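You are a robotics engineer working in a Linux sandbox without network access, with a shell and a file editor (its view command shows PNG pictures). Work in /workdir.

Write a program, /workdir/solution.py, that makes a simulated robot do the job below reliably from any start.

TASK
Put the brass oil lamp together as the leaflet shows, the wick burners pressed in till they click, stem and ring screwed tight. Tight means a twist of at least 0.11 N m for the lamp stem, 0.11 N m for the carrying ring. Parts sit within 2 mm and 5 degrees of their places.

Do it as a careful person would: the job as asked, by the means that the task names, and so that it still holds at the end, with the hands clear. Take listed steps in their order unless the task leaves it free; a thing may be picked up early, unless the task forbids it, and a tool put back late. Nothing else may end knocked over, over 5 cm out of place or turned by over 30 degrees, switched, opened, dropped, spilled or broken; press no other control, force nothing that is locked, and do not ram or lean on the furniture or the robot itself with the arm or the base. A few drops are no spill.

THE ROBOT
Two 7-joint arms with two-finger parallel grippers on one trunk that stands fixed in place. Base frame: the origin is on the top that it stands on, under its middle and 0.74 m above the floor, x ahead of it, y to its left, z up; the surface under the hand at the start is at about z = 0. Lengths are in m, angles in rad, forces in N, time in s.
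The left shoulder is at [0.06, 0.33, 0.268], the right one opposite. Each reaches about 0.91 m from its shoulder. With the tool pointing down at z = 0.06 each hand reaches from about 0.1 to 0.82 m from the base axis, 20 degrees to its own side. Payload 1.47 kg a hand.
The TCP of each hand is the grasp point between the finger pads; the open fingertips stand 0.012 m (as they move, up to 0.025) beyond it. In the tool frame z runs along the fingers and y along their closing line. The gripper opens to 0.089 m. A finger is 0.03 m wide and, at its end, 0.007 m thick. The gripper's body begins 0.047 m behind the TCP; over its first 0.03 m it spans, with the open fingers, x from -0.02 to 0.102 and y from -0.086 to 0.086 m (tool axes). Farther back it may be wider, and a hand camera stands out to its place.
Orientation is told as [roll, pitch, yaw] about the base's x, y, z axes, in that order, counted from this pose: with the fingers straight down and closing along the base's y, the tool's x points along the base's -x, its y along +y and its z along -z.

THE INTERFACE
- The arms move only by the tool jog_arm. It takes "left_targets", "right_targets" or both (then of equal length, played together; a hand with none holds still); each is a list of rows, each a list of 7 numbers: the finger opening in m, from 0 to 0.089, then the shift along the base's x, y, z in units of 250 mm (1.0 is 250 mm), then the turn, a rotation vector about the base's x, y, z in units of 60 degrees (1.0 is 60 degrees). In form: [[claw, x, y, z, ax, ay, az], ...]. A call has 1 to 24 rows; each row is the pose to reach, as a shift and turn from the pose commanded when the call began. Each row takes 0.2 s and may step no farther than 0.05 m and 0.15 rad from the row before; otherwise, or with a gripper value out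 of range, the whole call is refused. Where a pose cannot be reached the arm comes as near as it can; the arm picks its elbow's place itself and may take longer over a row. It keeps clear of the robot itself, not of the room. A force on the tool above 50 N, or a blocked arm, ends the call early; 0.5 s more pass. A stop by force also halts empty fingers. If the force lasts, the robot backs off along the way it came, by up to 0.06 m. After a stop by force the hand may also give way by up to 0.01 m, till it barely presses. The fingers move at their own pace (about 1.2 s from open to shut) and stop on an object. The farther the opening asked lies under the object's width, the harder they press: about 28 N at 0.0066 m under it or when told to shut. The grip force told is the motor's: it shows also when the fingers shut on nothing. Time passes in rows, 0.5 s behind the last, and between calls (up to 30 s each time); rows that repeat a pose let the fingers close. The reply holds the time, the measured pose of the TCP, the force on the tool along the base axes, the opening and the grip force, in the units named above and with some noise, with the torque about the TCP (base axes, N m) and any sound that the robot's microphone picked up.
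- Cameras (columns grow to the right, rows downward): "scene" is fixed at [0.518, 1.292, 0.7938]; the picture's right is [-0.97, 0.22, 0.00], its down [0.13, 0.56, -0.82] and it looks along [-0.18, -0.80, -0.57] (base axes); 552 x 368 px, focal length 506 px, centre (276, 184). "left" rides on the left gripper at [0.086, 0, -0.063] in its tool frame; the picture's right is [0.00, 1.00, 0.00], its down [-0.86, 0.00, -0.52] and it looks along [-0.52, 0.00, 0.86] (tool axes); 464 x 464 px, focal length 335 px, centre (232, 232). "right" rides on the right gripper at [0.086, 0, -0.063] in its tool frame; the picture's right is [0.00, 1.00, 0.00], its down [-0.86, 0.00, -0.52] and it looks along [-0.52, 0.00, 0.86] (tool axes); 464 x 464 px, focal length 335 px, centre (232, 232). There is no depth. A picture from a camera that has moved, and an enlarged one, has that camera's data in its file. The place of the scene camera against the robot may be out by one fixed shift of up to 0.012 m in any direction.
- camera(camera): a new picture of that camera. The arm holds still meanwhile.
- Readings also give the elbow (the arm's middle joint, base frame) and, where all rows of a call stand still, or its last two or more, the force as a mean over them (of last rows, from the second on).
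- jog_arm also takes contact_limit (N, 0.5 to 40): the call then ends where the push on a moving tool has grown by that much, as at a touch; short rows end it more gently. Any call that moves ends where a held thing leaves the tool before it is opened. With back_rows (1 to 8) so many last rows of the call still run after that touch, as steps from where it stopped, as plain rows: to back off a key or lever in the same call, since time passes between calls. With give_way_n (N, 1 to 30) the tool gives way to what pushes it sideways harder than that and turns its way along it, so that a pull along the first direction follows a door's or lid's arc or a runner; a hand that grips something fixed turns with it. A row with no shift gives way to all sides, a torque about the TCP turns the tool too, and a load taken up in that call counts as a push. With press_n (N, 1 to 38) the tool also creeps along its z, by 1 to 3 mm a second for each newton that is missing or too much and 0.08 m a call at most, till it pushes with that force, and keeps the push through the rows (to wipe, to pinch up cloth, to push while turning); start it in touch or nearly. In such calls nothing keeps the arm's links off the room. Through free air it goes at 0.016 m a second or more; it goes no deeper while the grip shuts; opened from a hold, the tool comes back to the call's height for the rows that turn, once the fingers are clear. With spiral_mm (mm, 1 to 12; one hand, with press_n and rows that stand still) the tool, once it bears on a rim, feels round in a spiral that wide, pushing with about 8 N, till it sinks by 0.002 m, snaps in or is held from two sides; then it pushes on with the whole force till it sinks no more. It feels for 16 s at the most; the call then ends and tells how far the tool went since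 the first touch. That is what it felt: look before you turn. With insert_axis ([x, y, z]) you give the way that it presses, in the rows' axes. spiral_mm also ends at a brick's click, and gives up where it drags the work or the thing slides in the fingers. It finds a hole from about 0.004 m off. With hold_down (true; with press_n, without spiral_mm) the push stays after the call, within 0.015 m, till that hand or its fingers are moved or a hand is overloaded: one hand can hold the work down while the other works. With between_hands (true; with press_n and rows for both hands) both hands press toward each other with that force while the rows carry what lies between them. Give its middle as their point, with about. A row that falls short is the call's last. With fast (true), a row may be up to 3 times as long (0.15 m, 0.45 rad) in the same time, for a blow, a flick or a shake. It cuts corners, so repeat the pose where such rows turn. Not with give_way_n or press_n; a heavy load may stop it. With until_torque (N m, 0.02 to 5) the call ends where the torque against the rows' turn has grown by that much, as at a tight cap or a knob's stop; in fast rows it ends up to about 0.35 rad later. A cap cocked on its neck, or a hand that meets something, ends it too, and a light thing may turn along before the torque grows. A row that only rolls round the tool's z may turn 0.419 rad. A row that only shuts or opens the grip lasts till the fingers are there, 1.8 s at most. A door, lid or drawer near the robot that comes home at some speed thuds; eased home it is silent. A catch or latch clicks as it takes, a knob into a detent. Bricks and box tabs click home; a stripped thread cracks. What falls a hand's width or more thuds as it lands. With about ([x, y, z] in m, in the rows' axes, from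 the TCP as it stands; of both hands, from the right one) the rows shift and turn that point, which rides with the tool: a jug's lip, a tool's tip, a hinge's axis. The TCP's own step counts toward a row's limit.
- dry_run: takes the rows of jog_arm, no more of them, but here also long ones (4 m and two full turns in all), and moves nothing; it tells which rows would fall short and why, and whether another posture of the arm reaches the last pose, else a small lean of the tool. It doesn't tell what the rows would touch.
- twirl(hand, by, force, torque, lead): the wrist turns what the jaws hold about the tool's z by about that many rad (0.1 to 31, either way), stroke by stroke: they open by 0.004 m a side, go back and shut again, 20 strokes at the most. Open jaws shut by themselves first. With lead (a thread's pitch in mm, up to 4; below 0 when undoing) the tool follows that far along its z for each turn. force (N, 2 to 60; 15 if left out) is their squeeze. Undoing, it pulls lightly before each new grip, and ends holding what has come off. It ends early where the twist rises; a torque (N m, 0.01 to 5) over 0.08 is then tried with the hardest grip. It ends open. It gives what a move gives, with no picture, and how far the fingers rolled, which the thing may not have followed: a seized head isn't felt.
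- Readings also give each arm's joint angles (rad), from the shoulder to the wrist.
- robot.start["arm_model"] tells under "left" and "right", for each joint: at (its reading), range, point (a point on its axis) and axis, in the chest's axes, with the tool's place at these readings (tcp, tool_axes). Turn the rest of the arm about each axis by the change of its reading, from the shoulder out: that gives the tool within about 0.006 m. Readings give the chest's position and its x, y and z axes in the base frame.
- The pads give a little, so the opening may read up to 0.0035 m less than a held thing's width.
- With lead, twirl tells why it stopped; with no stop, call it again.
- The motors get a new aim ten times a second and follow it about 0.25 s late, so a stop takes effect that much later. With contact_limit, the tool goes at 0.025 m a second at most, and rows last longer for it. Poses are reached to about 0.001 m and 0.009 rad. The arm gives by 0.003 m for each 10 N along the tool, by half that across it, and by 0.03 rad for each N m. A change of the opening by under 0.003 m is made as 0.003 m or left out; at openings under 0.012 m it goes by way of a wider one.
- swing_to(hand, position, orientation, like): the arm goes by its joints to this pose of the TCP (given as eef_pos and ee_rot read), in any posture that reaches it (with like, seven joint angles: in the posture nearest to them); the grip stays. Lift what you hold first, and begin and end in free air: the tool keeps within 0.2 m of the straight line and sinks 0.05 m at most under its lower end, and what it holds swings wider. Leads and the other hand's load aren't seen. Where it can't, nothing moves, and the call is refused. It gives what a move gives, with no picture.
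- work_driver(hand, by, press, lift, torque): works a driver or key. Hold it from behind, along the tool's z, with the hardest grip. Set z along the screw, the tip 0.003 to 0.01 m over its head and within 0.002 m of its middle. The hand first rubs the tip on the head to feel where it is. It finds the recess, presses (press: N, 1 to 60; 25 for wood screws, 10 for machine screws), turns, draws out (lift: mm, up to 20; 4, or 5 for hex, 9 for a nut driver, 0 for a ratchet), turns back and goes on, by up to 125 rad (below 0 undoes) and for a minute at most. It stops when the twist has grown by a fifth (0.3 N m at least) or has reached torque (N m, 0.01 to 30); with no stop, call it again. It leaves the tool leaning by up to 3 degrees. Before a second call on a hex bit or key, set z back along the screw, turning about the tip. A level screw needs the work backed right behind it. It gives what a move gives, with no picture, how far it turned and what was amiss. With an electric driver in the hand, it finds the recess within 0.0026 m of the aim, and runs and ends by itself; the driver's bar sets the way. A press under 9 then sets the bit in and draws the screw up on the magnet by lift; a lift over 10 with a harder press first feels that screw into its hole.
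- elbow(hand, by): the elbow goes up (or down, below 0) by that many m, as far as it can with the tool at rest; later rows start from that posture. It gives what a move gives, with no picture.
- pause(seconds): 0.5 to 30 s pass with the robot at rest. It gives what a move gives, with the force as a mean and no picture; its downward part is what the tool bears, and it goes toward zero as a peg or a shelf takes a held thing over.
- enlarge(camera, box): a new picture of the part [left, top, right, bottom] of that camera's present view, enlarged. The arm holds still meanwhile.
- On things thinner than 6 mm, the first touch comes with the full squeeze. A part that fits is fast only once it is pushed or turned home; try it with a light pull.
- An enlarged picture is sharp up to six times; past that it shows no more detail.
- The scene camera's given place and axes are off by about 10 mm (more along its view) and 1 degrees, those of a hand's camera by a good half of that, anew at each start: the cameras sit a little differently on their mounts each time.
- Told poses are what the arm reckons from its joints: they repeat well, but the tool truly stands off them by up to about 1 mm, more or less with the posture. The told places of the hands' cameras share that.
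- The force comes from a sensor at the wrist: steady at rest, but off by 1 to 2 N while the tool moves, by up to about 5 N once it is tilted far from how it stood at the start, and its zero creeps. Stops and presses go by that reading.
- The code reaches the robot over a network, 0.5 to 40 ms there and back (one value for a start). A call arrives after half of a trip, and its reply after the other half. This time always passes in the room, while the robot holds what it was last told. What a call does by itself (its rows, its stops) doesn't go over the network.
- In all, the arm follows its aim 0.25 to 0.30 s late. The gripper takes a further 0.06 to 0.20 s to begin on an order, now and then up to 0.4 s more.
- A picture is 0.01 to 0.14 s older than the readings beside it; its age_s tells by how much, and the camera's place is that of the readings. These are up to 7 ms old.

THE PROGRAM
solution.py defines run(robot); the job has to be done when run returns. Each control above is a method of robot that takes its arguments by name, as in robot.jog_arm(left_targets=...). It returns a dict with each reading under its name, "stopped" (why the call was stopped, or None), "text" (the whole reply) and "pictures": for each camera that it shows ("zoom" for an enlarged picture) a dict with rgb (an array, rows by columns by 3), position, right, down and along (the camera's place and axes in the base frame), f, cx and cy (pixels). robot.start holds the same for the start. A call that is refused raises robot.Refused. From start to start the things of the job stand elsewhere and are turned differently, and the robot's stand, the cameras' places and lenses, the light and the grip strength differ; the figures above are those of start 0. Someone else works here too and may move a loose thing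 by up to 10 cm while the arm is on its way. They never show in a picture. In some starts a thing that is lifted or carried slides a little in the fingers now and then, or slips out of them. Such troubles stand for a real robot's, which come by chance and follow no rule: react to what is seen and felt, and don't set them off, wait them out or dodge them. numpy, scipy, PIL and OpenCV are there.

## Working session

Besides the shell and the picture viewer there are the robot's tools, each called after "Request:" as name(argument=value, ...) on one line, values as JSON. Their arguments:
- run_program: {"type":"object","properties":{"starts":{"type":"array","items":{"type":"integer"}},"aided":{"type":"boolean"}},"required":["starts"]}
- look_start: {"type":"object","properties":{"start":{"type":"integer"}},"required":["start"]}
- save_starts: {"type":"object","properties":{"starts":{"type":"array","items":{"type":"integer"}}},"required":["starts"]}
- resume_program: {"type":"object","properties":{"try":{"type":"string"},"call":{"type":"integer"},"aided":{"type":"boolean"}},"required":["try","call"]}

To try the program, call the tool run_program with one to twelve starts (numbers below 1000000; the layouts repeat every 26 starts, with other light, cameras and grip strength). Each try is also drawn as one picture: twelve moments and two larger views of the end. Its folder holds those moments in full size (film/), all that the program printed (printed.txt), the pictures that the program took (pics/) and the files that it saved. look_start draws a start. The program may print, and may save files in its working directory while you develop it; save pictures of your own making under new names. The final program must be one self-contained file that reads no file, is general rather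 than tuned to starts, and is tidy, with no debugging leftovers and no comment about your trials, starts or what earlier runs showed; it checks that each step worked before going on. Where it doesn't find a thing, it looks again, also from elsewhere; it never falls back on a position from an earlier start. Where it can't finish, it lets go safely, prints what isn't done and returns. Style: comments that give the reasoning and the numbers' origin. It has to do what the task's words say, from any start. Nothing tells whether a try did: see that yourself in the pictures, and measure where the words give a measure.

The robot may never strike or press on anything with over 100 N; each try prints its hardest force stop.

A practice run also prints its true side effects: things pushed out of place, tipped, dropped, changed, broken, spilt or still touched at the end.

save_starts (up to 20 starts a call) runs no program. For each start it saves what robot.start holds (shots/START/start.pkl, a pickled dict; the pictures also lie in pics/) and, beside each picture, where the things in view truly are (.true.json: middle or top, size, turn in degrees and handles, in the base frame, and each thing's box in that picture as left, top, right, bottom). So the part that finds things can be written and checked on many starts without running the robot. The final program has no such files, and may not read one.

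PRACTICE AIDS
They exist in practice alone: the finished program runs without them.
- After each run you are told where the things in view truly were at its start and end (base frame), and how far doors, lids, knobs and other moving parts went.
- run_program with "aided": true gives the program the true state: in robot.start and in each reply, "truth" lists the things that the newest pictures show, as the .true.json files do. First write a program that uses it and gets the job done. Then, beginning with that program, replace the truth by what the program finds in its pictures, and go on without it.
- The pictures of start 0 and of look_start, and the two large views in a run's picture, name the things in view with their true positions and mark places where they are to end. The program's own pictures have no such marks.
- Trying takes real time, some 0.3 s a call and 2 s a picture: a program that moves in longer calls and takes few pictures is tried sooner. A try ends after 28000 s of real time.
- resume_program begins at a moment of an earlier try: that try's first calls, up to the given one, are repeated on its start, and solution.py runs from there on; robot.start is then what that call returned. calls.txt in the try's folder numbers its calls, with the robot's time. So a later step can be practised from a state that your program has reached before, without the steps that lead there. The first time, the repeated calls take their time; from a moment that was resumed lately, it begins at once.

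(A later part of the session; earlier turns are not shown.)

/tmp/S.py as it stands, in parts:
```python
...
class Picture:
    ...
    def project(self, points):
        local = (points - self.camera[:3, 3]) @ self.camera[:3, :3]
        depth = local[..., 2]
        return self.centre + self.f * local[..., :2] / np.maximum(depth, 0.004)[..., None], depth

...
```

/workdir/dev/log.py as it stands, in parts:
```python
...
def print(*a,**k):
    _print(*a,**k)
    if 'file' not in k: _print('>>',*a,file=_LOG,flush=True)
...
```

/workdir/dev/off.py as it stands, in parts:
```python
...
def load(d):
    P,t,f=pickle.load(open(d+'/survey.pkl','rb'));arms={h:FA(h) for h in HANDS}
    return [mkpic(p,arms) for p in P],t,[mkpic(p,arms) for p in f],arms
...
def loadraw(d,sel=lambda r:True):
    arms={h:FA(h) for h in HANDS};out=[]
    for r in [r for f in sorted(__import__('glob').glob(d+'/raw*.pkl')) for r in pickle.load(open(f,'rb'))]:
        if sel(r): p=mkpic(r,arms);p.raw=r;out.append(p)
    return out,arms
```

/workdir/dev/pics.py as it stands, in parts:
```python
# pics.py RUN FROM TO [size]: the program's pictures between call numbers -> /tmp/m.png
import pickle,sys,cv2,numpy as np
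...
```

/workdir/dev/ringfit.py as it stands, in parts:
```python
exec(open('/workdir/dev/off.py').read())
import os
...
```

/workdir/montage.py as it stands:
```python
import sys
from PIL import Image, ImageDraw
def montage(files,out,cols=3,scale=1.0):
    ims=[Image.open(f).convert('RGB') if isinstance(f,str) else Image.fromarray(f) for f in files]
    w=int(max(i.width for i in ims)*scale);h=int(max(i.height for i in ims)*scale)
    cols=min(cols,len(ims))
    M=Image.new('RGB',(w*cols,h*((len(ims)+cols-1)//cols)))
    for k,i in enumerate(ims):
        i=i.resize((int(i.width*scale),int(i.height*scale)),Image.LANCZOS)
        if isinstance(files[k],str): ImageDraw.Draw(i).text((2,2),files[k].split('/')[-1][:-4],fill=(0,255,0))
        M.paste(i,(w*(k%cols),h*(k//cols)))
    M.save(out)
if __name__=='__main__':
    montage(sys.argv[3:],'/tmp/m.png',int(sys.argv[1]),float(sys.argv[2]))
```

```bash
cd /workdir && tail -42 runs/045_start177/log.txt | grep -v enlarge | cut -c1-260; tail -22 runs/045_start177/calls.txt | grep -v enlarge | cut -c1-300
```

```text
#33 t46/47 l swing_to -> [270.6 157.9 330.5] F [ 0.4 -0.1  0.2] M [0.03 0.06 0.  ] w88.7/0N dq0.01
#34 l camera
#35 t48/50 r swing_to -> [ 269.9 -158.6  330. ] F [-0.1  0.   0. ] M [-0.01 -0.03 -0.01] w88.7/0N dq0.03
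#36 r camera
#37 t51/52 r swing_to -> [ 270.  -159.   329.6] F [0.  0.  0.2] M [-0.01  0.    0.  ] w88.7/0N dq0.02
#38 r camera
#39 t53/55 r swing_to -> [ 270.2 -159.1  330.2] F [ 0.  -0.1  0.2] M [ 0.01  0.01 -0.01] w88.7/0N dq0.01
#40 r camera
#41 t55/57 r swing_to -> [ 270.2 -159.   329.9] F [0.1 0.  0.1] M [0.   0.02 0.  ] w88.7/0N dq0.01
#42 r camera
#43 t57/59 r swing_to -> [ 270.  -158.5  329.7] F [ 0.1  0.  -0.1] M [-0.01  0.01 -0.01] w88.7/0N dq0.04
#44 r camera
#45 t88/212 l swing_to -> [240.7 264.2 194. ] F [ 0.1 -0.2  0.1] M [ 0.03  0.01 -0.01] w88.7/0N dq0.01
#47 t93/215 l swing_to -> [263.2 267.6 190. ] F [ 0.2 -0.3  0.4] M [ 0.04  0.01 -0.01] w88.7/0N dq0.01
#49 t94/217 l swing_to -> [166.4 195.5 163.7] F [-0.1 -0.3 -0.4] M [ 0.08 -0.02  0.  ] w88.7/0N dq0.01
#51 t98/220 l swing_to -> [232.2 296.6 196.2] F [ 0.2 -0.4  0.4] M [0.07 0.03 0.  ] w88.7/0N dq0.02
#53 t101/223 l swing_to -> [ 59.6 590.2 408.3] F [ 0.2 -0.1  0.2] M [0.02 0.04 0.  ] w88.7/0N dq0.03
#54 t104/225 r swing_to -> [246.4 273.1 194. ] F [ 0.1  0.3 -0.2] M [-0.03  0.01  0.01] w88.7/0N dq0.04
#56 t109/228 r swing_to -> [263.6 266.6 190.2] F [0.2 0.3 0.1] M [-0.05  0.02  0.  ] w88.7/0N dq0.01
#58 t110/230 l swing_to -> [-151.9  588.9  299.7] F [ 0.6 -0.4  0.3] M [ 0.07  0.06 -0.05] w88.7/0N dq0.01
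#59 t112/231 l swing_to -> [-302.4  309.3  443.2] F [0.2 0.  1.1] M [ 0.1   0.05 -0.03] w88.7/0N dq0.04
#60 t114/232 l swing_to -> [-265.4  434.1  283.1] F [ 0.  -0.5  0.2] M [0.07 0.01 0.03] w88.7/0N dq0.01
#61 t116/234 l swing_to -> [-88.3 542.8 407.6] F [ 0.2 -0.4  0.2] M [0.05 0.04 0.  ] w88.7/0N dq0.12
#62 t119/235 r swing_to -> [462.8 381.2 384.3] F [ 1.3 -2.3  0.5] M [0.07 0.1  0.23] w88.7/0N dq0.06
#63 t122/237 r swing_to -> [239.7 247.5 159.9] F [ 0.8 -1.3  0.5] M [0.1  0.12 0.15] w88.7/0N dq0.04
#64 t123/238 r swing_to -> [166.1 195.4 163. ] F [ 0.6 -0.9  0.4] M [0.07 0.1  0.07] w88.7/0N dq0.04
#66 t126/240 l swing_to -> [173.1 591.3 318.5] F [ 0.3 -0.3  0.9] M [ 0.12  0.09 -0.02] w88.7/0N dq0.00
#67 t128/242 l swing_to -> [240.5 476.7 150.6] F [ 0.4 -0.9  1.4] M [ 0.22  0.07 -0.03] w88.7/0N dq1.72 stops so far: 1, the hardest at 55 N stopped (left hand): the force on the tool passed its limit at 55 N (the readings are from after the stop)
>> Stopped, because the left arm was stopped: stopped (left hand): the force on the tool passed its limit at 55 N (the readings are from after the stop); the commanded pose is now the measured one.  Not mounted: stem, font, shield, lid, ring, bead, burner 1, b
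#68 t130/244 l jog_arm 8x w0.089 [-14.8  54.5  70. ] [0. 0. 0.] -> [224.9 531.9 220.6] F [ 0.3 -0.5  1.1] M [ 0.17  0.05 -0.03] w88.7/0N stops so far: 1, the hardest at 55 N
CHECKPOINT freed 68
#69 t133/246 l swing_to -> [ 60.1 590.3 407.9] F [ 0.2 -0.3  0.1] M [ 0.04  0.03 -0.01] w88.7/0N dq0.05 stops so far: 1, the hardest at 55 N
#70 t135/248 r swing_to -> [309.4  73.5 469.3] F [ 1.5 -2.4  0.8] M [-0.06  0.05  0.29] w88.7/0N dq0.04 stops so far: 1, the hardest at 55 N
#71 t138/249 r swing_to -> [ 478.4 -329.7  473.5] F [ 1.4 -2.1  0.7] M [0.15 0.17 0.32] w88.7/0N dq0.03 stops so far: 1, the hardest at 55 N
#72 t141/251 r swing_to -> [  60.8 -589.8  407.4] F [0.2 0.1 0.1] M [-0.02  0.03  0.  ] w88.7/0N dq0.05 stops so far: 1, the hardest at 55 N
51 98.0 s swing_to
53 101.2 s swing_to
54 104.2 s swing_to
56 108.6 s swing_to
58 110.5 s swing_to
59 112.3 s swing_to
60 114.3 s swing_to
61 116.4 s swing_to
62 119.3 s swing_to
63 121.6 s swing_to
64 122.7 s swing_to
66 126.0 s swing_to
67 128.2 s swing_to
68 130.4 s jog_arm
69 132.7 s swing_to
70 135.4 s swing_to
71 137.7 s swing_to
72 140.8 s swing_to
```

View /workdir/runs/045_start177/film.png

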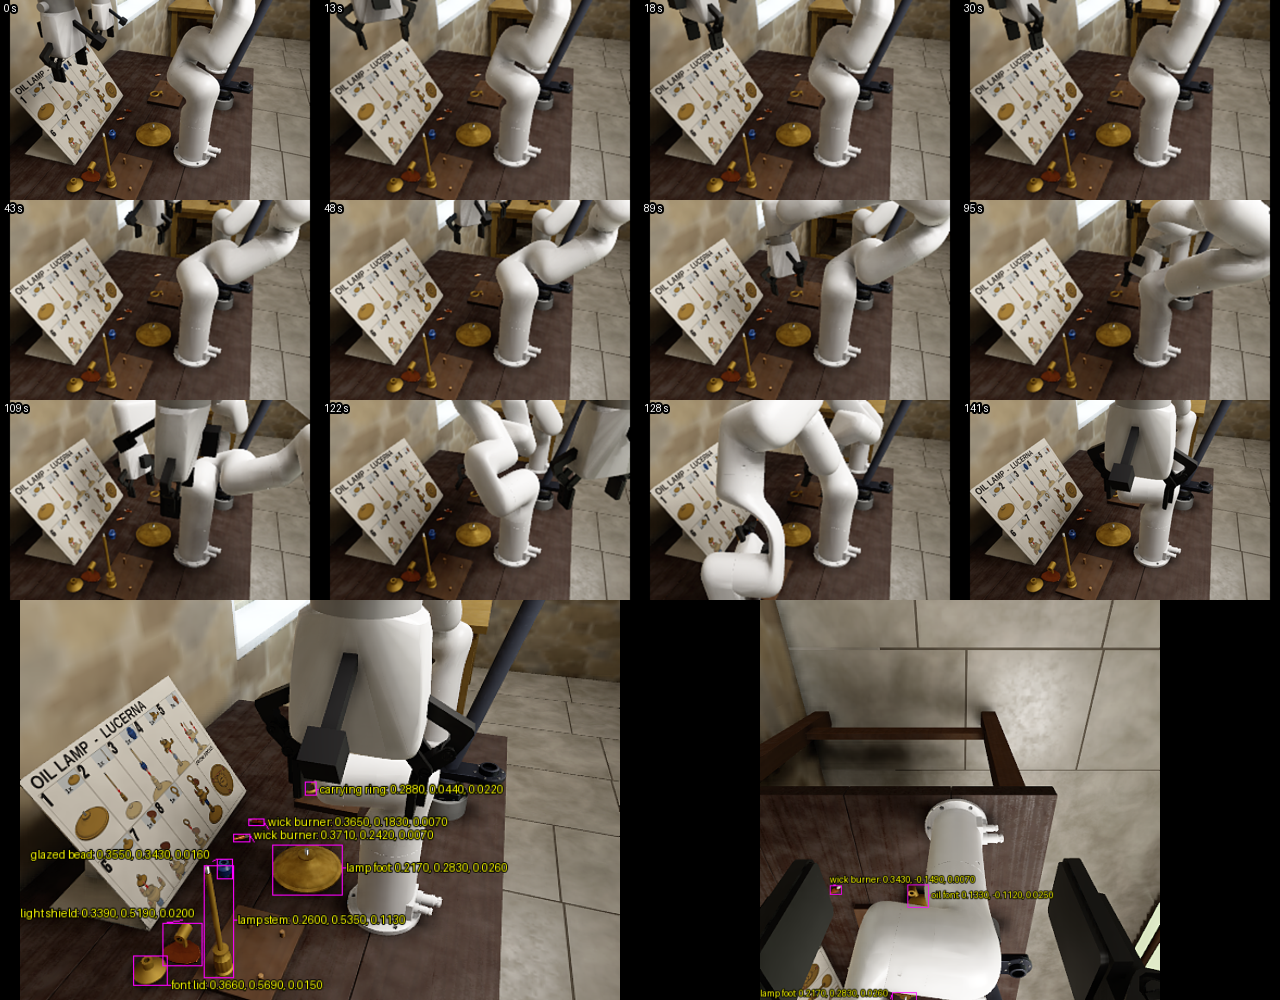

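```bash
cd /workdir && cat src/85_scout.py
```

```text
# ---------------------------------------------------------------- knowing where things are

YAWS = np.arange(0, 360, 15) * DEG


def look_round(arm):
    """Five pictures all round, by turning the wrist alone."""
    q, pictures = arm.q, []
    for q[6] in np.linspace(2.5, -2.5, 5) * (1 if q[6] > 0 else -1):
        with suppress(NoWay):
            arm.swing(q)
        pictures.append(snap(arm))
    return pictures


def spun(T, yaws):
    return [T @ frame(rot(EZ * yaw)) for yaw in yaws]


class Scout:
    """Keeps the world's poses true, by sending the hands' cameras to look."""

    def __init__(self, world, arms):
        self.world, self.arms = world, arms
        self.built = ["foot"]          # what the lamp consists of so far
        self.last_seen = {}            # where to begin the search for a part that is missing

    @property
    def free_arms(self):
        return [arm for arm in self.arms if not arm.load]

    def survey(self):
        """Pictures from well above the tallest thing, then a first map and the cameras' true mounts."""
        world = self.world
        for arm in self.arms:
            arm.jog((0.42 - arm.pose[2, 3]) * EZ, step=0.03)
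        pictures = [p for arm in self.arms for p in look_round(arm)]
        with suppress(Trouble):
            find_leaflet(pictures, world)
        for arm in sorted(self.arms, key=lambda a: a.pose[1, 3] * a.kin.shoulder[1]):
            station = (0.27, 0.48 * arm.kin.shoulder[1], 0.33)      # between the bases, where the arms hid the table
            costs, q = arm.best_postures([[frame(tool_axes(yaw), station)] for yaw in (0, 3)], OPEN)
            with suppress(NoWay):
                arm.go(q[costs.argmin(), 0] if np.isfinite(costs).any() else arm.q)
        pictures += [p for arm in self.arms for p in look_round(arm)]
        for arm in self.arms:
            balance_colours(pictures, arm)
        find_leaflet(pictures, world)
        for picture in pictures:
            hide_leaflet(picture, world)
        find_table_top(pictures, world)
        calibrate_on_foot(pictures, world)
        find_boards(pictures, world)
        doubtful = []
        for name in list(KIT)[1:]:
            guesses = [T for score, T in likely_poses(name, pictures, world)[:3] if score > 0]
            fit = best_fit(KIT[name], guesses, pictures, world.pieces()) if guesses else None
            if fit and fit.quality > 0.4:
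                world.poses[name] = fit.pose
            if not fit or fit.quality < CREDIBLE:
                doubtful.append(name)
        for arm in self.arms:
            arm.choose_parkings()
        self.calibrate(pictures)
        for name in doubtful:
            with suppress(Trouble):        # it is sought again when its turn comes
                self.locate(name)

    def calibrate(self, pictures):
        """Close views of the foot's rim from four sides fix each mount to about half a millimetre."""
        foot, close = self.world.poses["foot"], []
        for arm in self.arms:
            own = []
            for slants in ((8,), (35,), (45, 55), (25,)):
                with suppress(NoWay):
                    own.append(look([arm], [apply(foot, FOOT.sparse)], slants, own[-2:]))
            close += own
        fit = refine([Fit(FOOT.pieces, foot, ON_TABLE)], pictures + close, calibrate=True)
        self.world.poses["foot"] = fit.pose
        if np.mean([fit.support.get(p, 0) > 2 * FEW for p in close]) < 0.8 and pictures:
            self.locate_lamp()
            self.calibrate([])

    def examine(self, name, guess):
        """Close pictures from two or three sides; tells whether the part is there."""
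        shape, pictures = KIT[name], []
        colours = {colour for colour, _ in shape.pieces} - {"pale", "steel"}
        for slants in ((35, 50) if shape is STEM else (8, 22), (40, 52), (25, 45)):
            points = apply(guess, shape.sparse)
            pictures.append(look(self.free_arms, [points], slants, pictures, margin=0.016))
            if sum(pictures[-1].shows(colour, points).mean() for colour in colours) < 0.05:
                return False
            if len(pictures) > 1:
                fit = recognise(name, guess, pictures, self.world)
                sunk = apply(fit.pose, shape.corners)[:, 2].min() < -5 * MM
                if fit.quality > CREDIBLE and sum(n > FEW for n in fit.support.values()) > 1 and not sunk:
                    self.world.poses[name] = fit.pose
                    return True
                guess = fit.pose if fit.quality > 0.4 else guess
        return False

    def locate(self, name):
        """Measures a loose part where it was; if it is gone, searches the table from there outward."""
        world, shape = self.world, KIT[name]
        if name in world.poses:
            self.last_seen[name] = apply(world.poses[name], shape.middle)
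            if self.examine(name, world.poses[name]):
                return
            del world.poses[name]
        hints = [self.last_seen[name]] if name in self.last_seen else world.bases       # the arms hide most
        unseen = PLAN[::5, ::5][world.top[::5, ::5] > 0] + 0.015 * EZ
        unseen = unseen[np.argsort(np.min([norm(unseen - hint) for hint in hints], 0))]
        pictures, tried = [], []
        while len(unseen) and len(pictures) < 50:
            away = norm(unseen - unseen[0])
            patch, unseen = unseen[away < 0.17], unseen[away > 0.05]
            with suppress(NoWay):
                first = look(self.free_arms, [patch], (10, 25, 40), margin=0.04)
                pictures += [first, look(self.free_arms, [patch], (10, 25, 40), [first], margin=0.04)]
                unseen = unseen[sum(p.sees(unseen) for p in pictures) < 2]
                for score, T in likely_poses(name, pictures[-6:], world)[:9]:
                    spot = apply(T, shape.middle)
                    if score > 0.03 and all(norm(spot - s) > 0.03 for s in tried):
                        tried.append(spot)
                        if self.examine(name, T):
                            return
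        raise Trouble(f"the {shape.name} was not found")

    def shift_lamp(self, by):
        for name in self.built:
            self.world.poses[name] = shifted(self.world.poses[name], by * (1, 1, 0))

    def locate_lamp(self):
        before = self.world.poses["foot"]
        try:
            self.locate("foot")
            by = self.world.poses["foot"][:3, 3] - before[:3, 3]
        finally:
            self.world.poses["foot"] = before
        self.shift_lamp(by)

    def measure(self, arm, name, guesses, stiffness, target, point):
        """Fits a part and the piece of the lamp that it goes on (at point) to the same pictures: one by the
        working arm as it stands and more by the other.  The arms' errors then cancel between the two,
        and both poses come out as the working arm reckons them.  Gives the part's pose."""
        world, shape, base = self.world, KIT[name], self.world.poses[target]
        seat = apply(base, KIT[target].sparse)
        subjects = [apply(guesses[0], shape.sparse), seat[norm(seat - point) < (0.05 if target == "stem" else 0.085)]]
        if target == "stem":
            subjects[1] = subjects[1][subjects[1][:, 2] > max(apply(world.poses[n], KIT[n].corners)[:, 2].max()
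                                                              for n in self.built if n != "stem") - 0.025]
        model, rest = KIT[target].pieces, world.pieces([name, target])
        if target == "stem" and "shield" in self.built:
            # Its sleeve would be mistaken for the little that is left of the stem, so the two are fitted as one.
            *wing, sleeve = placed(SHIELD.pieces, world.poses["shield"])
            model, rest = model + placed([sleeve], inv(base)), world.pieces([name, target, "shield"]) + wing
        pictures = [snap(arm, np.vstack(subjects), 0.008) if arm else look(self.arms, subjects, (45, 60, 75))]
        telling = pictures
        for slants in ((55, 70), (45, 60, 75), (35, 55, 80)):
            pictures.append(look([arm.other] if arm else self.arms, subjects, slants, telling))
            lamp = first_good(model, spun(base, [0, *YAWS[1:8]] if target == "font" else [0]), pictures,
                              freedom((20, 20, 1.5), (1, 1, 20) if target == "font" else 0.05),
                              rest + placed(shape.pieces, guesses[0]))
            part = first_good(shape.pieces, guesses, pictures, stiffness, rest + placed(lamp.pieces, lamp.pose))
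            lamp.others, lamp.pivot = rest + placed(shape.pieces, part.pose), apply(inv(lamp.pose), point)
            part.pivot = np.zeros(3)
            refine([part, lamp], pictures, (4, 3, 2, 2, 1.4, 1, 0.7, 0.5), anchor=arm and pictures[0])
            if min(part.quality, lamp.quality) > 0.6 and part.spread < 0.13 * MM * len(pictures):
                by = apply(lamp.pose, lamp.pivot * EZ) - apply(base, lamp.pivot * EZ)
                self.shift_lamp(by)
                if target == "font":
                    world.poses[target] = shifted(lamp.pose, -by * EZ)
                return shifted(part.pose, -by * EZ)
            telling = pictures if pictures[0] in lamp.support else pictures[1:]
        if lamp.quality < 0.6:
            raise LampLost("the lamp is not where it was")
        raise Misplaced(f"the {shape.name} is not as expected")


class LampLost(Trouble):
    """The pictures do not show the lamp at its place."""


class Misplaced(Trouble):
    """They show the lamp, but not the part as it should be."""


def first_good(pieces, guesses, pictures, stiffness, others):
    """The fit from the first guess that leads to a plain match, else the best."""
    fits = []
    for T in guesses:
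        fits.append(refine([Fit(pieces, T, stiffness, others)], pictures))
        if fits[-1].quality > SURE:
            break
    return max(fits, key=lambda fit: fit.quality)
```

```bash
cd /workdir && cat src/70_finding.py; cat dev/off.py; ls runs/045_start177 runs/045_start177/pics | head -60
```

```text
# ---------------------------------------------------------------- finding things on the table

CELL = 4 * MM
PLAN_X, PLAN_Y = np.arange(-0.25, 0.95, CELL), np.arange(-0.85, 0.9, CELL)     # all that the arms reach
PLAN = grid(PLAN_X, PLAN_Y, [0]).reshape(len(PLAN_X), len(PLAN_Y), 3)

# Shares of a model's outline that lie on edges: a plain match, and the least that is believed.
SURE, CREDIBLE = 0.8, 0.7
FEW = 45        # outline points; a whole outline has some 200

# The two peg boards, fixed side by side along the wall: size, place along the wall, and pegs from
# the board's middle, with x toward the wall.
BOARDS = [((0.142, 0.190, 0.016), -0.242, [(0.019, 0.040), (0.027, -0.066)]),
          ((0.123, 0.160, 0.010), 0.242, [(0.024, -0.040), (-0.036, 0.047), (-0.036, -0.039), (0.024, 0.047)])]
BOARDS_TO_WALL = 0.43       # measured as 0.455 m, less a margin for their heading
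PEG = skin(lathe("board", [(3.8, 0), (3.8, 14)], sides=8)[0][1], 3 * MM)


def balance_colours(pictures, arm):
    """Sets the camera's gains so that the table before the robot has its usual colour."""
    own = [p for p in pictures if p.arm is arm]
    table = grid(np.arange(0.1, 0.45, 0.01), np.arange(-0.3, 0.5, 0.01), [0])
    seen = [sample(p.rgb, p.project(table)[0])[p.sees(table) & (unit(p.told[:3, 3] - table)[:, 2] > 0.8)] for p in own]
    red, yellow = np.median(chroma(np.vstack(seen)), axis=1)
    arm.white = np.exp(np.clip([0.185 - red, 0, yellow - 0.115], -0.2, 0.2)).astype(np.float32)
    for picture in own:
        picture.classify()


def from_above(pictures, material, height):
    """A material's map at one height, averaged over the pictures, and how many saw each cell."""
    total, count = np.zeros((2,) + PLAN.shape[:2], np.float32)
    for picture in pictures:
        uv, depth = picture.project(PLAN + height * EZ)
        steep = picture.told[2, 3] - height > 0.35 * depth
        seen = steep & (depth > 0.03) & (sample(picture.cover, np.round(uv)) > depth)
        total += seen * sample(picture.maps[material], uv) / 255
        count += seen
    return total / np.maximum(count, 1), count


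def on_plan(image, points):
    return sample(image, (points[..., 1::-1] - PLAN[0, 0, 1::-1]) / CELL)


def best_placement(layers, yaws):
    """The pose on the table at which the weighted points of each layer (map, points, weight) sum highest."""
    best = (-np.inf, None)
    half = int(max(norm(points).max() for _, points, _ in layers) / CELL) + 2
    for yaw in yaws:
        score = 0
        for image, points, weight in layers:
            kernel = np.zeros((2 * half + 1,) * 2, np.float32)
            cells = np.round(points @ rot(EZ * yaw).T / CELL).astype(int) + half
            np.add.at(kernel, (cells[:, 0], cells[:, 1]), weight / len(points))
            score = score + cv2.filter2D(image, -1, kernel, borderType=cv2.BORDER_CONSTANT)
        if score.max() > best[0]:
            best = (score.max(), frame(rot(EZ * yaw), PLAN.reshape(-1, 3)[score.argmax()]))
    return best


def leaflet_face(across, heights):
    """Points on the A3 leaflet, which leans back by 27 degrees from the middle of its lower edge."""
    points = grid([0], across, heights)
    return points + 0.51 * points[:, 2:] * EX


def find_leaflet(pictures, world):
    """A pale sheet 0.42 m wide, with the table showing before it and beside it."""
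    layers = []
    for height in (0.012, 0.08):
        pale, wood = (from_above(pictures, material, height)[0] for material in ("pale", "wood"))
        face = leaflet_face(np.linspace(-0.2, 0.2, 60), [height])
        layers += [(pale - wood, face, 1), (wood - pale, leaflet_face([-0.235, -0.22, 0.22, 0.235], [height]), 0.6)]
        if height < 0.05:
            layers.append((wood - pale, face - 0.02 * EX, 1))
    score, T = best_placement(layers, np.arange(0, 360, 3) * DEG)
    if score < 2:
        raise Trouble("the leaflet was not found")
    world.leaflet = T
    across = np.linspace(-0.215, 0.215, 50)
    stand = grid(np.linspace(0, 0.19, 20), across, [0.003])
    world.furniture = np.vstack([world.stand_points, apply(T, leaflet_face(across, np.linspace(0, 0.27, 36))), apply(T, stand)])
    world.wall = (T[:3, 0], apply(T, 0.2 * EX) @ T[:3, 0])


def hide_leaflet(picture, world):
    """Its drawings of the parts must not be taken for the parts."""
    if world.leaflet is not None:
        for y, z in grid(np.linspace(-0.215, 0.129, 5), (0, 0.09, 0.18)):
            patch = apply(world.leaflet, leaflet_face((y, y + 0.086), (z, z + 0.09)))
            picture.block(patch, max(picture.project(patch)[1].min() - 0.03, 0.02))


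def find_boards(pictures, world):
    """Each cell speaks for or against a board, unless a part hides it.  The leaflet tells roughly
    how the wall runs."""
    board, seen = from_above(pictures, "board", 0.013)
    metal = sum(from_above(pictures, colour, 0.013)[0] for colour in ("brass", "dull copper"))
    evidence = np.float32((2 * ramp(board, 0.05, 0.35) * world.top - 1) * (seen > 0) * (1 - ramp(metal, 0.1, 0.4)))
    tops = [grid(*(np.linspace(-s / 2, s / 2, int(s / 0.0015)) for s in size[:2]), [size[2]]) for size, _, _ in BOARDS]
    both = np.vstack([top + along * EY for top, (_, along, _) in zip(tops, BOARDS)])
    score, middle = best_placement([(evidence, both, 1)], heading(world.leaflet[:3, 0]) + np.arange(-30, 30, 0.5) * DEG)
    for top, (size, along, pegs) in zip(tops, BOARDS) if score > 0.2 else []:
        corners = grid(*((-s / 2, s / 2) for s in size[:2]), [size[2]])
        T = refine([Fit([("board", corners)], middle @ frame(p=along * EY), ON_TABLE)], pictures, (6, 4, 3)).pose
        world.boards.append((size, T))
        posts = [thinned(PEG, 2 * MM) + (x, y, size[2]) for x, y in pegs]
        world.furniture = np.vstack([world.furniture, apply(T, np.vstack([top] + posts))])
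        world.wall = (middle[:3, 0], apply(middle, BOARDS_TO_WALL * EX) @ middle[:3, 0])


def support_height(world, point):
    return max([size[2] for size, T in world.boards
                if (np.abs(apply(inv(T), point)[:2]) < np.array(size[:2]) / 2).all()] + [0.0])


def find_table_top(pictures, world):
    """The rectangle round the patch of wood, less what the robot's three flanges and the leaflet stand on."""
    wood = cv2.morphologyEx((from_above(pictures, "wood", 0)[0] > 0.6).astype(np.uint8), cv2.MORPH_OPEN, np.ones((7, 7)))
    labels = ndimage.label(wood)[0]
    top = np.zeros(wood.shape, np.uint8)
    flanges = np.min([norm(PLAN - middle) for middle in world.bases + [0]], 0) < 0.06
    cells = np.argwhere(flanges | (labels == np.bincount(labels[labels > 0]).argmax()))
    fill_hull(top, cv2.boxPoints(cv2.minAreaRect(np.float32(cells[:, ::-1]))), 1)
    top[flanges] = 0
    behind, across, _ = np.moveaxis(apply(inv(world.leaflet), PLAN), -1, 0)
    top[((behind > 0) & (np.abs(across) < 0.215)) | (PLAN @ world.wall[0] > world.wall[1] + 0.03)] = 0
    world.top = top


def coloured_spots(pictures, shape, top):
    """Places on the table where the pictures agree on the part's main colour, strongest first."""
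    colour = "dull copper" if shape is BURNER else "blue" if shape is BEAD else "brass"
    strength = 0
    for height in (0.007,) if shape is BURNER else (0.008, 0.02, 0.033):
        share, count = from_above(pictures, colour, height)
        strength = np.maximum(strength, cv2.GaussianBlur(share * count / (count + 0.5), (0, 0), 1.2) * top)
    peaks = (strength == ndimage.maximum_filter(strength, 9)) & (strength > 0.12)
    spots = []
    for spot in PLAN[peaks][np.argsort(-strength[peaks])]:
        if all(norm(spot - s) > max(0.02, 0.5 * min(shape.reach, 0.07)) for s in spots):
            spots.append(spot)
    return spots


def telling_views(pictures, point, count):
    """The sharpest pictures of a point, from differing directions."""
    round_it = point + grid(*[(-0.025, 0, 0.025)] * 2, [0])
    merit = {p: p.sees(round_it).mean() ** 3 * p.f / norm(p.told[:3, 3] - point) for p in pictures if p.sees(point)}
    chosen = []
    while merit and len(chosen) < count:
        chosen.append(max(merit, key=merit.get))
        ray = unit(chosen[-1].told[:3, 3] - point)
        merit = {p: m * min(1, 0.3 + 1.5 * norm(unit(p.told[:3, 3] - point) - ray))
                 for p, m in merit.items() if p is not chosen[-1]}
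    return chosen


def likely_poses(name, pictures, world):
    """(score, pose) at each spot of the part's colour that no other part explains, best first."""
    shape, others = KIT[name], world.pieces([name])
    known = np.vstack([apply(T, KIT[n].sparse) for n, T in world.poses.items() if n != name] + [9 * EX])
    spots = [s for s in coloured_spots(pictures, shape, world.top) if norm(known[:, :2] - s[:2]).min() > 0.004]
    guesses = []
    for spot in spots[:30 if shape is FOOT else 16]:
        views = telling_views(pictures, spot + 0.015 * EZ, 3)
        if views:
            guesses += match(shape, views, spot, min(0.8 * shape.reach, 0.045), others, shape.rests[:2])[:3]
    return sorted(guesses, key=lambda g: -g[0])


def best_fit(shape, poses, pictures, others):
    """A burner's outline is much the same either way round, so the colours inside it count too."""
    def merit(fit):
        colours = [p.shows(colour, points.mean(0)) for p in fit.support for colour, points in placed(shape.pieces, fit.pose)]
        return fit.quality + 0.3 * np.mean(colours or [0])

    return max((refine([Fit(shape.pieces, T, ANYHOW, others)], telling_views(pictures, apply(T, shape.middle), 5))
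                for T in poses), key=merit)


def squared_up(shape, T):
    """Of the poses that look alike, the one with a level y axis, and the bead's z upward."""
    if shape.fold:
        return T
    axis = -T[:3, 2] if shape is BEAD and T[2, 2] < 0 else T[:3, 2]
    R = rot(EZ * heading(axis)) @ rot(EY * np.arccos(np.clip(axis[2], -1, 1)))
    return frame(R, apply(T, shape.middle) - R @ shape.middle)


def settle(shape, fit, pictures, world):
    """Pictures from above tell height and tilt poorly.  So a part is taken to lie flat on the table
    or a board wherever that suits them as well as the free fit does."""
    T = squared_up(shape, fit.pose)
    middle, up = apply(T, shape.middle), T[2, :3]
    for rest in shape.rests:
        spins = np.arange(shape.fold) * 2 * np.pi / shape.fold if shape.fold else [heading(up) - heading(rest)]
        turn = min((least_turn(T[:3, :3] @ rot(EZ * spin) @ rest, EZ) for spin in spins), key=norm)
        flat = turned(T, turn, middle)
        drop = apply(flat, shape.corners)[:, 2].min() - support_height(world, middle)
        if norm(turn) < 25 * DEG and abs(drop) < 5 * MM:
            rested = refine([Fit(shape.pieces, shifted(flat, -drop * EZ), ON_TABLE, fit.others)], pictures)
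            if rested.quality > fit.quality - 0.03:
                return rested
    fit.pose = T
    return fit


def recognise(name, guess, pictures, world):
    """The best fit near the guessed pose: as guessed or end for end, else lying as usual, else any way up."""
    shape, others = KIT[name], world.pieces([name])
    spot = apply(guess, shape.middle)
    best = best_fit(shape, [guess, turned(guess, np.pi * EZ, spot)], pictures, others)
    for rests in (shape.rests, any_way_up(shape)):
        if best.quality < SURE:
            found = match(shape, pictures[-3:], spot, 0.6 * min(shape.reach, 0.05), others, rests)
            best = best_fit(shape, [best.pose] + [T for _, T in found[:6]], pictures, others)
    return settle(shape, best, pictures, world)


def calibrate_on_foot(pictures, world):
    """The foot is large enough to be found while the cameras' mounts are still 10 mm off."""
    score, T = max(likely_poses("foot", pictures, world), key=lambda g: g[0], default=(0, None))
    if score < 0.4:
        raise Trouble("the lamp foot was not found")
    fit = Fit(FOOT.pieces, frame(p=np.r_[T[:2, 3], 0]), ON_TABLE)
    world.poses["foot"] = refine([fit], pictures, (16, 12, 8, 5, 3, 2, 1.5), calibrate=True).pose

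import glob,pickle,sys,time,types
sys.path.insert(0,'/workdir')
from montage import montage
exec(''.join(open(f).read() for f in sorted(glob.glob('/workdir/src/*.py'))))
np.set_printoptions(precision=2,suppress=True,linewidth=200)
class FA:
    world=World([np.array([.06,.33,0]),np.array([.06,-.33,0])])
    def __init__(s,h): s.hand=h;s.mount=np.zeros(6);s.white=np.ones(3,np.float32);s.other=types.SimpleNamespace(body=lambda:s._b[len(POST)+len(ARM_BALLS):],pose=frame(p=(0,0,5)),width=0.05)
    def body(s): return s._b[len(POST):]
def mkpic(p,arms):
    a=arms[p['hand']];a.pose=p['tool'];a.width=p['opening'];a._b=p['robot_balls'];T=p['told']
    if 'opose' in p: a.other.pose=p['opose'];a.other.width=p['owidth'];a.mount=p['mount'];a.white=p['white']
    r=Picture(dict(rgb=p['rgb'],f=p['f'],cx=p['centre'][0]+.5,cy=p['centre'][1]+.5,right=T[:3,0],down=T[:3,1],along=T[:3,2],position=T[:3,3]),a)
    if 'opose' not in p:
        for b in a._b[len(POST)+2*len(ARM_BALLS):]: r.block(b[:3]+0.9*b[3]*unit(grid(*[(-1,-.3,.3,1)]*3)))
    return r
def load(d):
    P,t,f=pickle.load(open(d+'/survey.pkl','rb'));arms={h:FA(h) for h in HANDS}
    return [mkpic(p,arms) for p in P],t,[mkpic(p,arms) for p in f],arms
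def overlay(p,pieces,T,size=300,pad=1.25):
    pts,n,c=p.outline(pieces,T)
    uv=p.project(apply(T,np.vstack([x for _,x in pieces])))[0].clip(0,464);m=(uv.max(0)+uv.min(0))/2;s=size/max((uv.max(0)-uv.min(0)).max()*pad,10)
    im=cv2.warpAffine(p.rgb,np.array([[s,0,size/2-m[0]*s],[0,s,size/2-m[1]*s]]),(size,size),flags=cv2.INTER_CUBIC).clip(0,255).astype('u1')
    for u in (p.project(pts)[0]-m)*s+size/2: cv2.circle(im,tuple(np.round(u*16).astype(int)),10,(0,255,0),-1,cv2.LINE_AA,4)
    return im
def loadraw(d,sel=lambda r:True):
    arms={h:FA(h) for h in HANDS};out=[]
    for r in [r for f in sorted(__import__('glob').glob(d+'/raw*.pkl')) for r in pickle.load(open(f,'rb'))]:
        if sel(r): p=mkpic(r,arms);p.raw=r;out.append(p)
    return out,arms
runs/045_start177:
calls.txt
film
film.png
fits.pkl
log.txt
pics
printed.txt
raw0.pkl
solution.py
state_68.pkl
swings.pkl

runs/045_start177/pics:
000_left.json
000_left.png
000_right.json
000_right.png
000_scene.json
000_scene.png
005_left.json
005_left.png
007_left.json
007_left.png
009_left.json
009_left.png
012_left.json
012_left.png
014_left.json
014_left.png
016_right.json
016_right.png
019_right.json
019_right.png
021_right.json
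021_right.png
023_right.json
023_right.png
026_right.json
026_right.png
032_left.json
032_left.png
034_left.json
034_left.png
036_left.json
036_left.png
039_left.json
039_left.png
041_left.json
041_left.png
044_right.json
044_right.png
046_right.json
046_right.png
048_right.json
048_right.png
051_right.json
051_right.png
053_right.json
053_right.png
```

```bash
cd /workdir && export OMP_NUM_THREADS=1 OPENBLAS_NUM_THREADS=1; cat dev/log.py; cat > /tmp/s177.py <<'E'
exec(open('/workdir/dev/off.py').read())
d='/workdir/runs/045_start177'
s=pickle.load(open(d+'/state_68.pkl','rb'))
print(type(s), list(s) if isinstance(s,dict) else len(s))
P,arms=loadraw(d)
print(len(P))
ims=[]
for i,p in enumerate(P[:20]):
    im=np.clip(p.rgb,0,255).astype('u1').copy()
    uv,dep=p.project(np.array([[0.26,0.535,z] for z in (0.01,0.11,0.216)]))
    for u,dd in zip(uv,dep):
        if dd>0: cv2.circle(im,tuple(np.round(u).astype(int)),12,(0,255,0),1)
    cv2.putText(im,str(i),(5,30),0,1,(255,255,0),2)
    ims.append(cv2.resize(im,(300,300),interpolation=cv2.INTER_AREA))
cv2.imwrite('/tmp/m.png',np.vstack([np.hstack(ims[k:k+5]) for k in range(0,20,5)])[:,:,::-1])
E
python3 -W ignore /tmp/s177.py
```

```text
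# ---- dev logging
import time as _t
np.set_printoptions(precision=4,suppress=True,linewidth=200)
_LOG=open('log.txt','w');_N=[0];_T0=_t.time()
def dbg(*a):
    print(*a,file=_LOG,flush=True)
_print=print
def print(*a,**k):
    _print(*a,**k)
    if 'file' not in k: _print('>>',*a,file=_LOG,flush=True)
_call=Arm.call;SW=[]
_STD=('mean force','clock','eef_pos','ee_rot','ft_force','moment','grip_width','finger_force','joint angles','elbow','chest ','joints allow')
def _lcall(self,control,**a):
    _N[0]+=1
    s={k:(v if not k.endswith('targets') else f"{len(v)}x w{v[-1][0]:.3f} {np.round(np.array(v[-1][1:4])*250,1)} {np.round(np.array(v[-1][4:])*60,1)}") for k,v in a.items() if k not in('like','position','orientation','hand','box','camera')}
    q0=self.q;c0=self.readings['clock']
    try:
        r=_call(self,control,**a)
        if control in('swing_to','jog_arm','elbow'): SW.append(dict(n=_N[0],control=control,hand=self.hand,q0=q0,like=np.array(a.get('like',0)),q1=self.q,oq=self.other.q,w=self.width,dt=self.readings['clock']-c0,stopped=r['stopped']))
    except Exception as e:
        SW.append(dict(n=_N[0],control=control,hand=self.hand,q0=q0,like=np.array(a.get('like',0)),q1=None,oq=self.other.q,w=self.width,why=str(e)))
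        dbg(_N[0],self.hand[0],control,'REFUSED',e,np.array(a.get('like',0)),self.q);_N[0]-=1;raise
    ex=[l for l in r['text'].split('\n') if not any(k in l.split(':')[0] for k in _STD)]
    ex=[l.replace('the force on the tool changed by as much as was asked','CONTACT').replace('; the commanded pose is now the measured one','') for l in ex]
    if control in('camera','enlarge'): dbg(f"#{_N[0]} {self.hand[0]} {control}");return r
    dq=f" dq{np.abs(self.q-a['like']).max():.2f}" if 'like' in a else ''
    dbg(f"#{_N[0]} t{self.readings['clock']:.0f}/{_t.time()-_T0:.0f} {self.hand[0]} {control}",*[v if k.endswith('targets') else f"{k}={np.round(v,3)}" for k,v in s.items()],'->',np.round(self.reading('eef_pos')*1000,1),'F',self.reading('ft_force'),'M',self.reading('moment'),f"w{self.width*1000:.1f}/{self.reading('finger_force'):.0f}N{dq}",*ex)
    return r
Arm.call=_lcall
_cwd=Arm.check_way
def _lcwd(s,*by):
    _N[0]+=1
    try: _cwd(s,*by)
    except NoWay: dbg(f'#{_N[0]} dry_run FALLS SHORT',np.round(by[-1][:3,3]*1e3));raise
Arm.check_way=_lcwd
def truth(robot,name=None):
    out={}
    for c in('scene','left','right'):
        _N[0]+=1
        for t in robot.camera(camera=c).get('truth',[]): out[t['name'],tuple(t['centre'])]=t
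    o=[t for t in out.values() if name is None or t['name'] in name]
    dbg('TRUTH',[(t['name'],t['centre'],t['yaw'],t['tilt']) for t in o])
    return o
import pickle as _pk
_pinit=Picture.__init__;RAW=[]
def _lpinit(self,data,arm):
    _pinit(self,data,arm)
    self.raw=dict(rgb=np.array(data['rgb'],np.uint8),f=self.f,centre=self.centre,told=self.told,hand=arm.hand,tool=arm.pose,opening=arm.width,q=arm.q,n=_N[0],opose=arm.other.pose,owidth=arm.other.width,mount=arm.mount,white=arm.white,
                  robot_balls=np.vstack([POST,arm.body()[:len(ARM_BALLS)],arm.other.body()]),truth=arm.readings.get('truth'))
    RAW.append(self.raw)
Picture.__init__=_lpinit
import sys as _sys,traceback as _tb
def _wrap(owner,name,show):
    f=getattr(owner,name) if owner else globals()[name]
    def g(*a,**k):
        t0=_t.process_time();r=f(*a,**k);dbg('  ::',name,show(r,*a),f'[{_t.process_time()-t0:.0f}s]');return r
    if owner: setattr(owner,name,g)
    else: globals()[name]=g
def _ps(T): return f"{np.round(T[:3,3]*1e3,1)} lean{lean(T)/DEG:.1f} yaw{heading(T[:3,0])/DEG:.1f}"
def _fs(f): return f"q{f.quality:.2f} {np.array(list(f.support.values()))} {_ps(f.pose)}"
def _plan(p,g,T,*a):
    n=g.name
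    if not p: return n+' NONE'
    A=T@inv(p.grip);G=p.goal@inv(p.grip);h=p.hold
    return f"{n} c{p.cost:.1f} {p.arm.hand[0]} w{h.width*1e3:.0f}/{h.least*1e3:.0f} pitch {np.arcsin(A[2,0])/DEG:.0f}>{np.arcsin(G[2,0].clip(-1,1))/DEG:.0f} roll {np.arcsin(A[2,1])/DEG:.0f} {np.round(apply(p.grip,h.centre)[::2]*1e3)}"
_wrap(Grips,'plan',_plan)
_wrap(None,'recognise',lambda f,n,*a:n+' '+_fs(f))
FITS=[]
def _fg(f,pc,g,pics,*a):
    sh=[s for s in KIT.values() if s.pieces[0] is pc[0]][0]
    FITS.append(dict(name=sh.name,pose=f.pose,guess=g[0],others=f.others,stiffness=f.stiffness,pics=[p.raw['n'] for p in pics]));return f'F{len(FITS)-1} '+sh.name+' '+_fs(f)+f' moved {np.round(f.moved[:3]*1e3,1)} {np.round(f.moved[3:]/DEG,1)}'
_wrap(None,'first_good',_fg)
_wrap(Scout,'measure',lambda T,s,*a:_ps(T)+' lamp '+_ps(s.world.poses[a[4]]))
_wrap(Job,'inspect',lambda h,*a:f'{h*1e3:.1f} mm high')
def checkpoint(job,label):
    w=dict(job.world.__dict__,_tree=(None,None))
    _pk.dump(dict(world=w,scout={k:v for k,v in job.scout.__dict__.items() if k not in('world','arms')},job={k:v for k,v in job.__dict__.items() if k not in('world','arms','scout','built')},arms=[{k:(tuple(v) if k=='load' and v else v) for k,v in a.__dict__.items() if k in('asked','at_work','load','parkings','mount','white','camera','f','size')} for a in job.arms],start={k:v for k,v in _START[0].items()},n=_N[0],readings={k:v for k,v in job.arms[0].readings.items() if k!='pictures'}),open(f'state_{_N[0]}.pkl','wb'))
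    dbg('CHECKPOINT',label,_N[0])
_START=[None]
def restore(robot,path):
    import types
    s=_pk.load(open('/workdir/runs/'+path,'rb'));_START[0]=s['start']
    job=Job(types.SimpleNamespace(start=s['start']));job.world.__dict__.update(s['world']);job.scout.__dict__.update(s['scout']);job.built=job.scout.built;job.__dict__.update(s['job'])
    for a,d in zip(job.arms,s['arms']):
        a.__dict__.update(d);a.robot=robot;a.load=a.load and Load(*a.load);a.readings.update(robot.start)
    _N[0]=s['n'];return job
def guarded(f):
    def run(robot):
        _START[0]=dict(robot.start)
        try: f(robot)
        except Exception: dbg(_tb.format_exc());_print('FAILED',_tb.format_exc()[-200:])
        finally: _pk.dump((_START[0]['arm_model'],_START[0]['chest position'],SW),open('swings.pkl','wb'));[_pk.dump(RAW[i:i+50],open(f'raw{i//50}.pkl','wb')) for i in range(0,len(RAW),50)];_pk.dump(FITS,open('fits.pkl','wb'))
    return run
def surveyed(robot):
    """A job with the stored survey of this start (0..25)."""
    LAY=_pk.load(open('/workdir/dev/layouts.pkl','rb'))
    s=min(LAY,key=lambda s:sum(norm(np.subtract(LAY[s]['start'][h+'_joint angles'],robot.start[h+'_joint angles'])) for h in HANDS));L=LAY[s]
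    job=Job(robot);w=job.world;w.poses,w.leaflet,w.boards,w.top,w.wall=L['poses'],L['leaflet'],L['boards'],L['top'],L['wall']
    B=w.boards[0][1];w.wall=(B[:3,0],apply(B,BOARDS_TO_WALL*EX)@B[:3,0])
    f=L['furniture'];w.furniture=np.vstack([w.stand_points,f[cKDTree(w.stand_points).query(f)[0]>0.006]])
    for a,c in zip(job.arms,L['cams']): a.mount,a.white=c;a.jog((0.38-a.pose[2,3])*EZ,step=.03)
    for a in job.arms: a.choose_parkings()
    dbg('layout',s);return job,s
<class 'dict'> ['world', 'scout', 'job', 'arms', 'start', 'n', 'readings']
27
```

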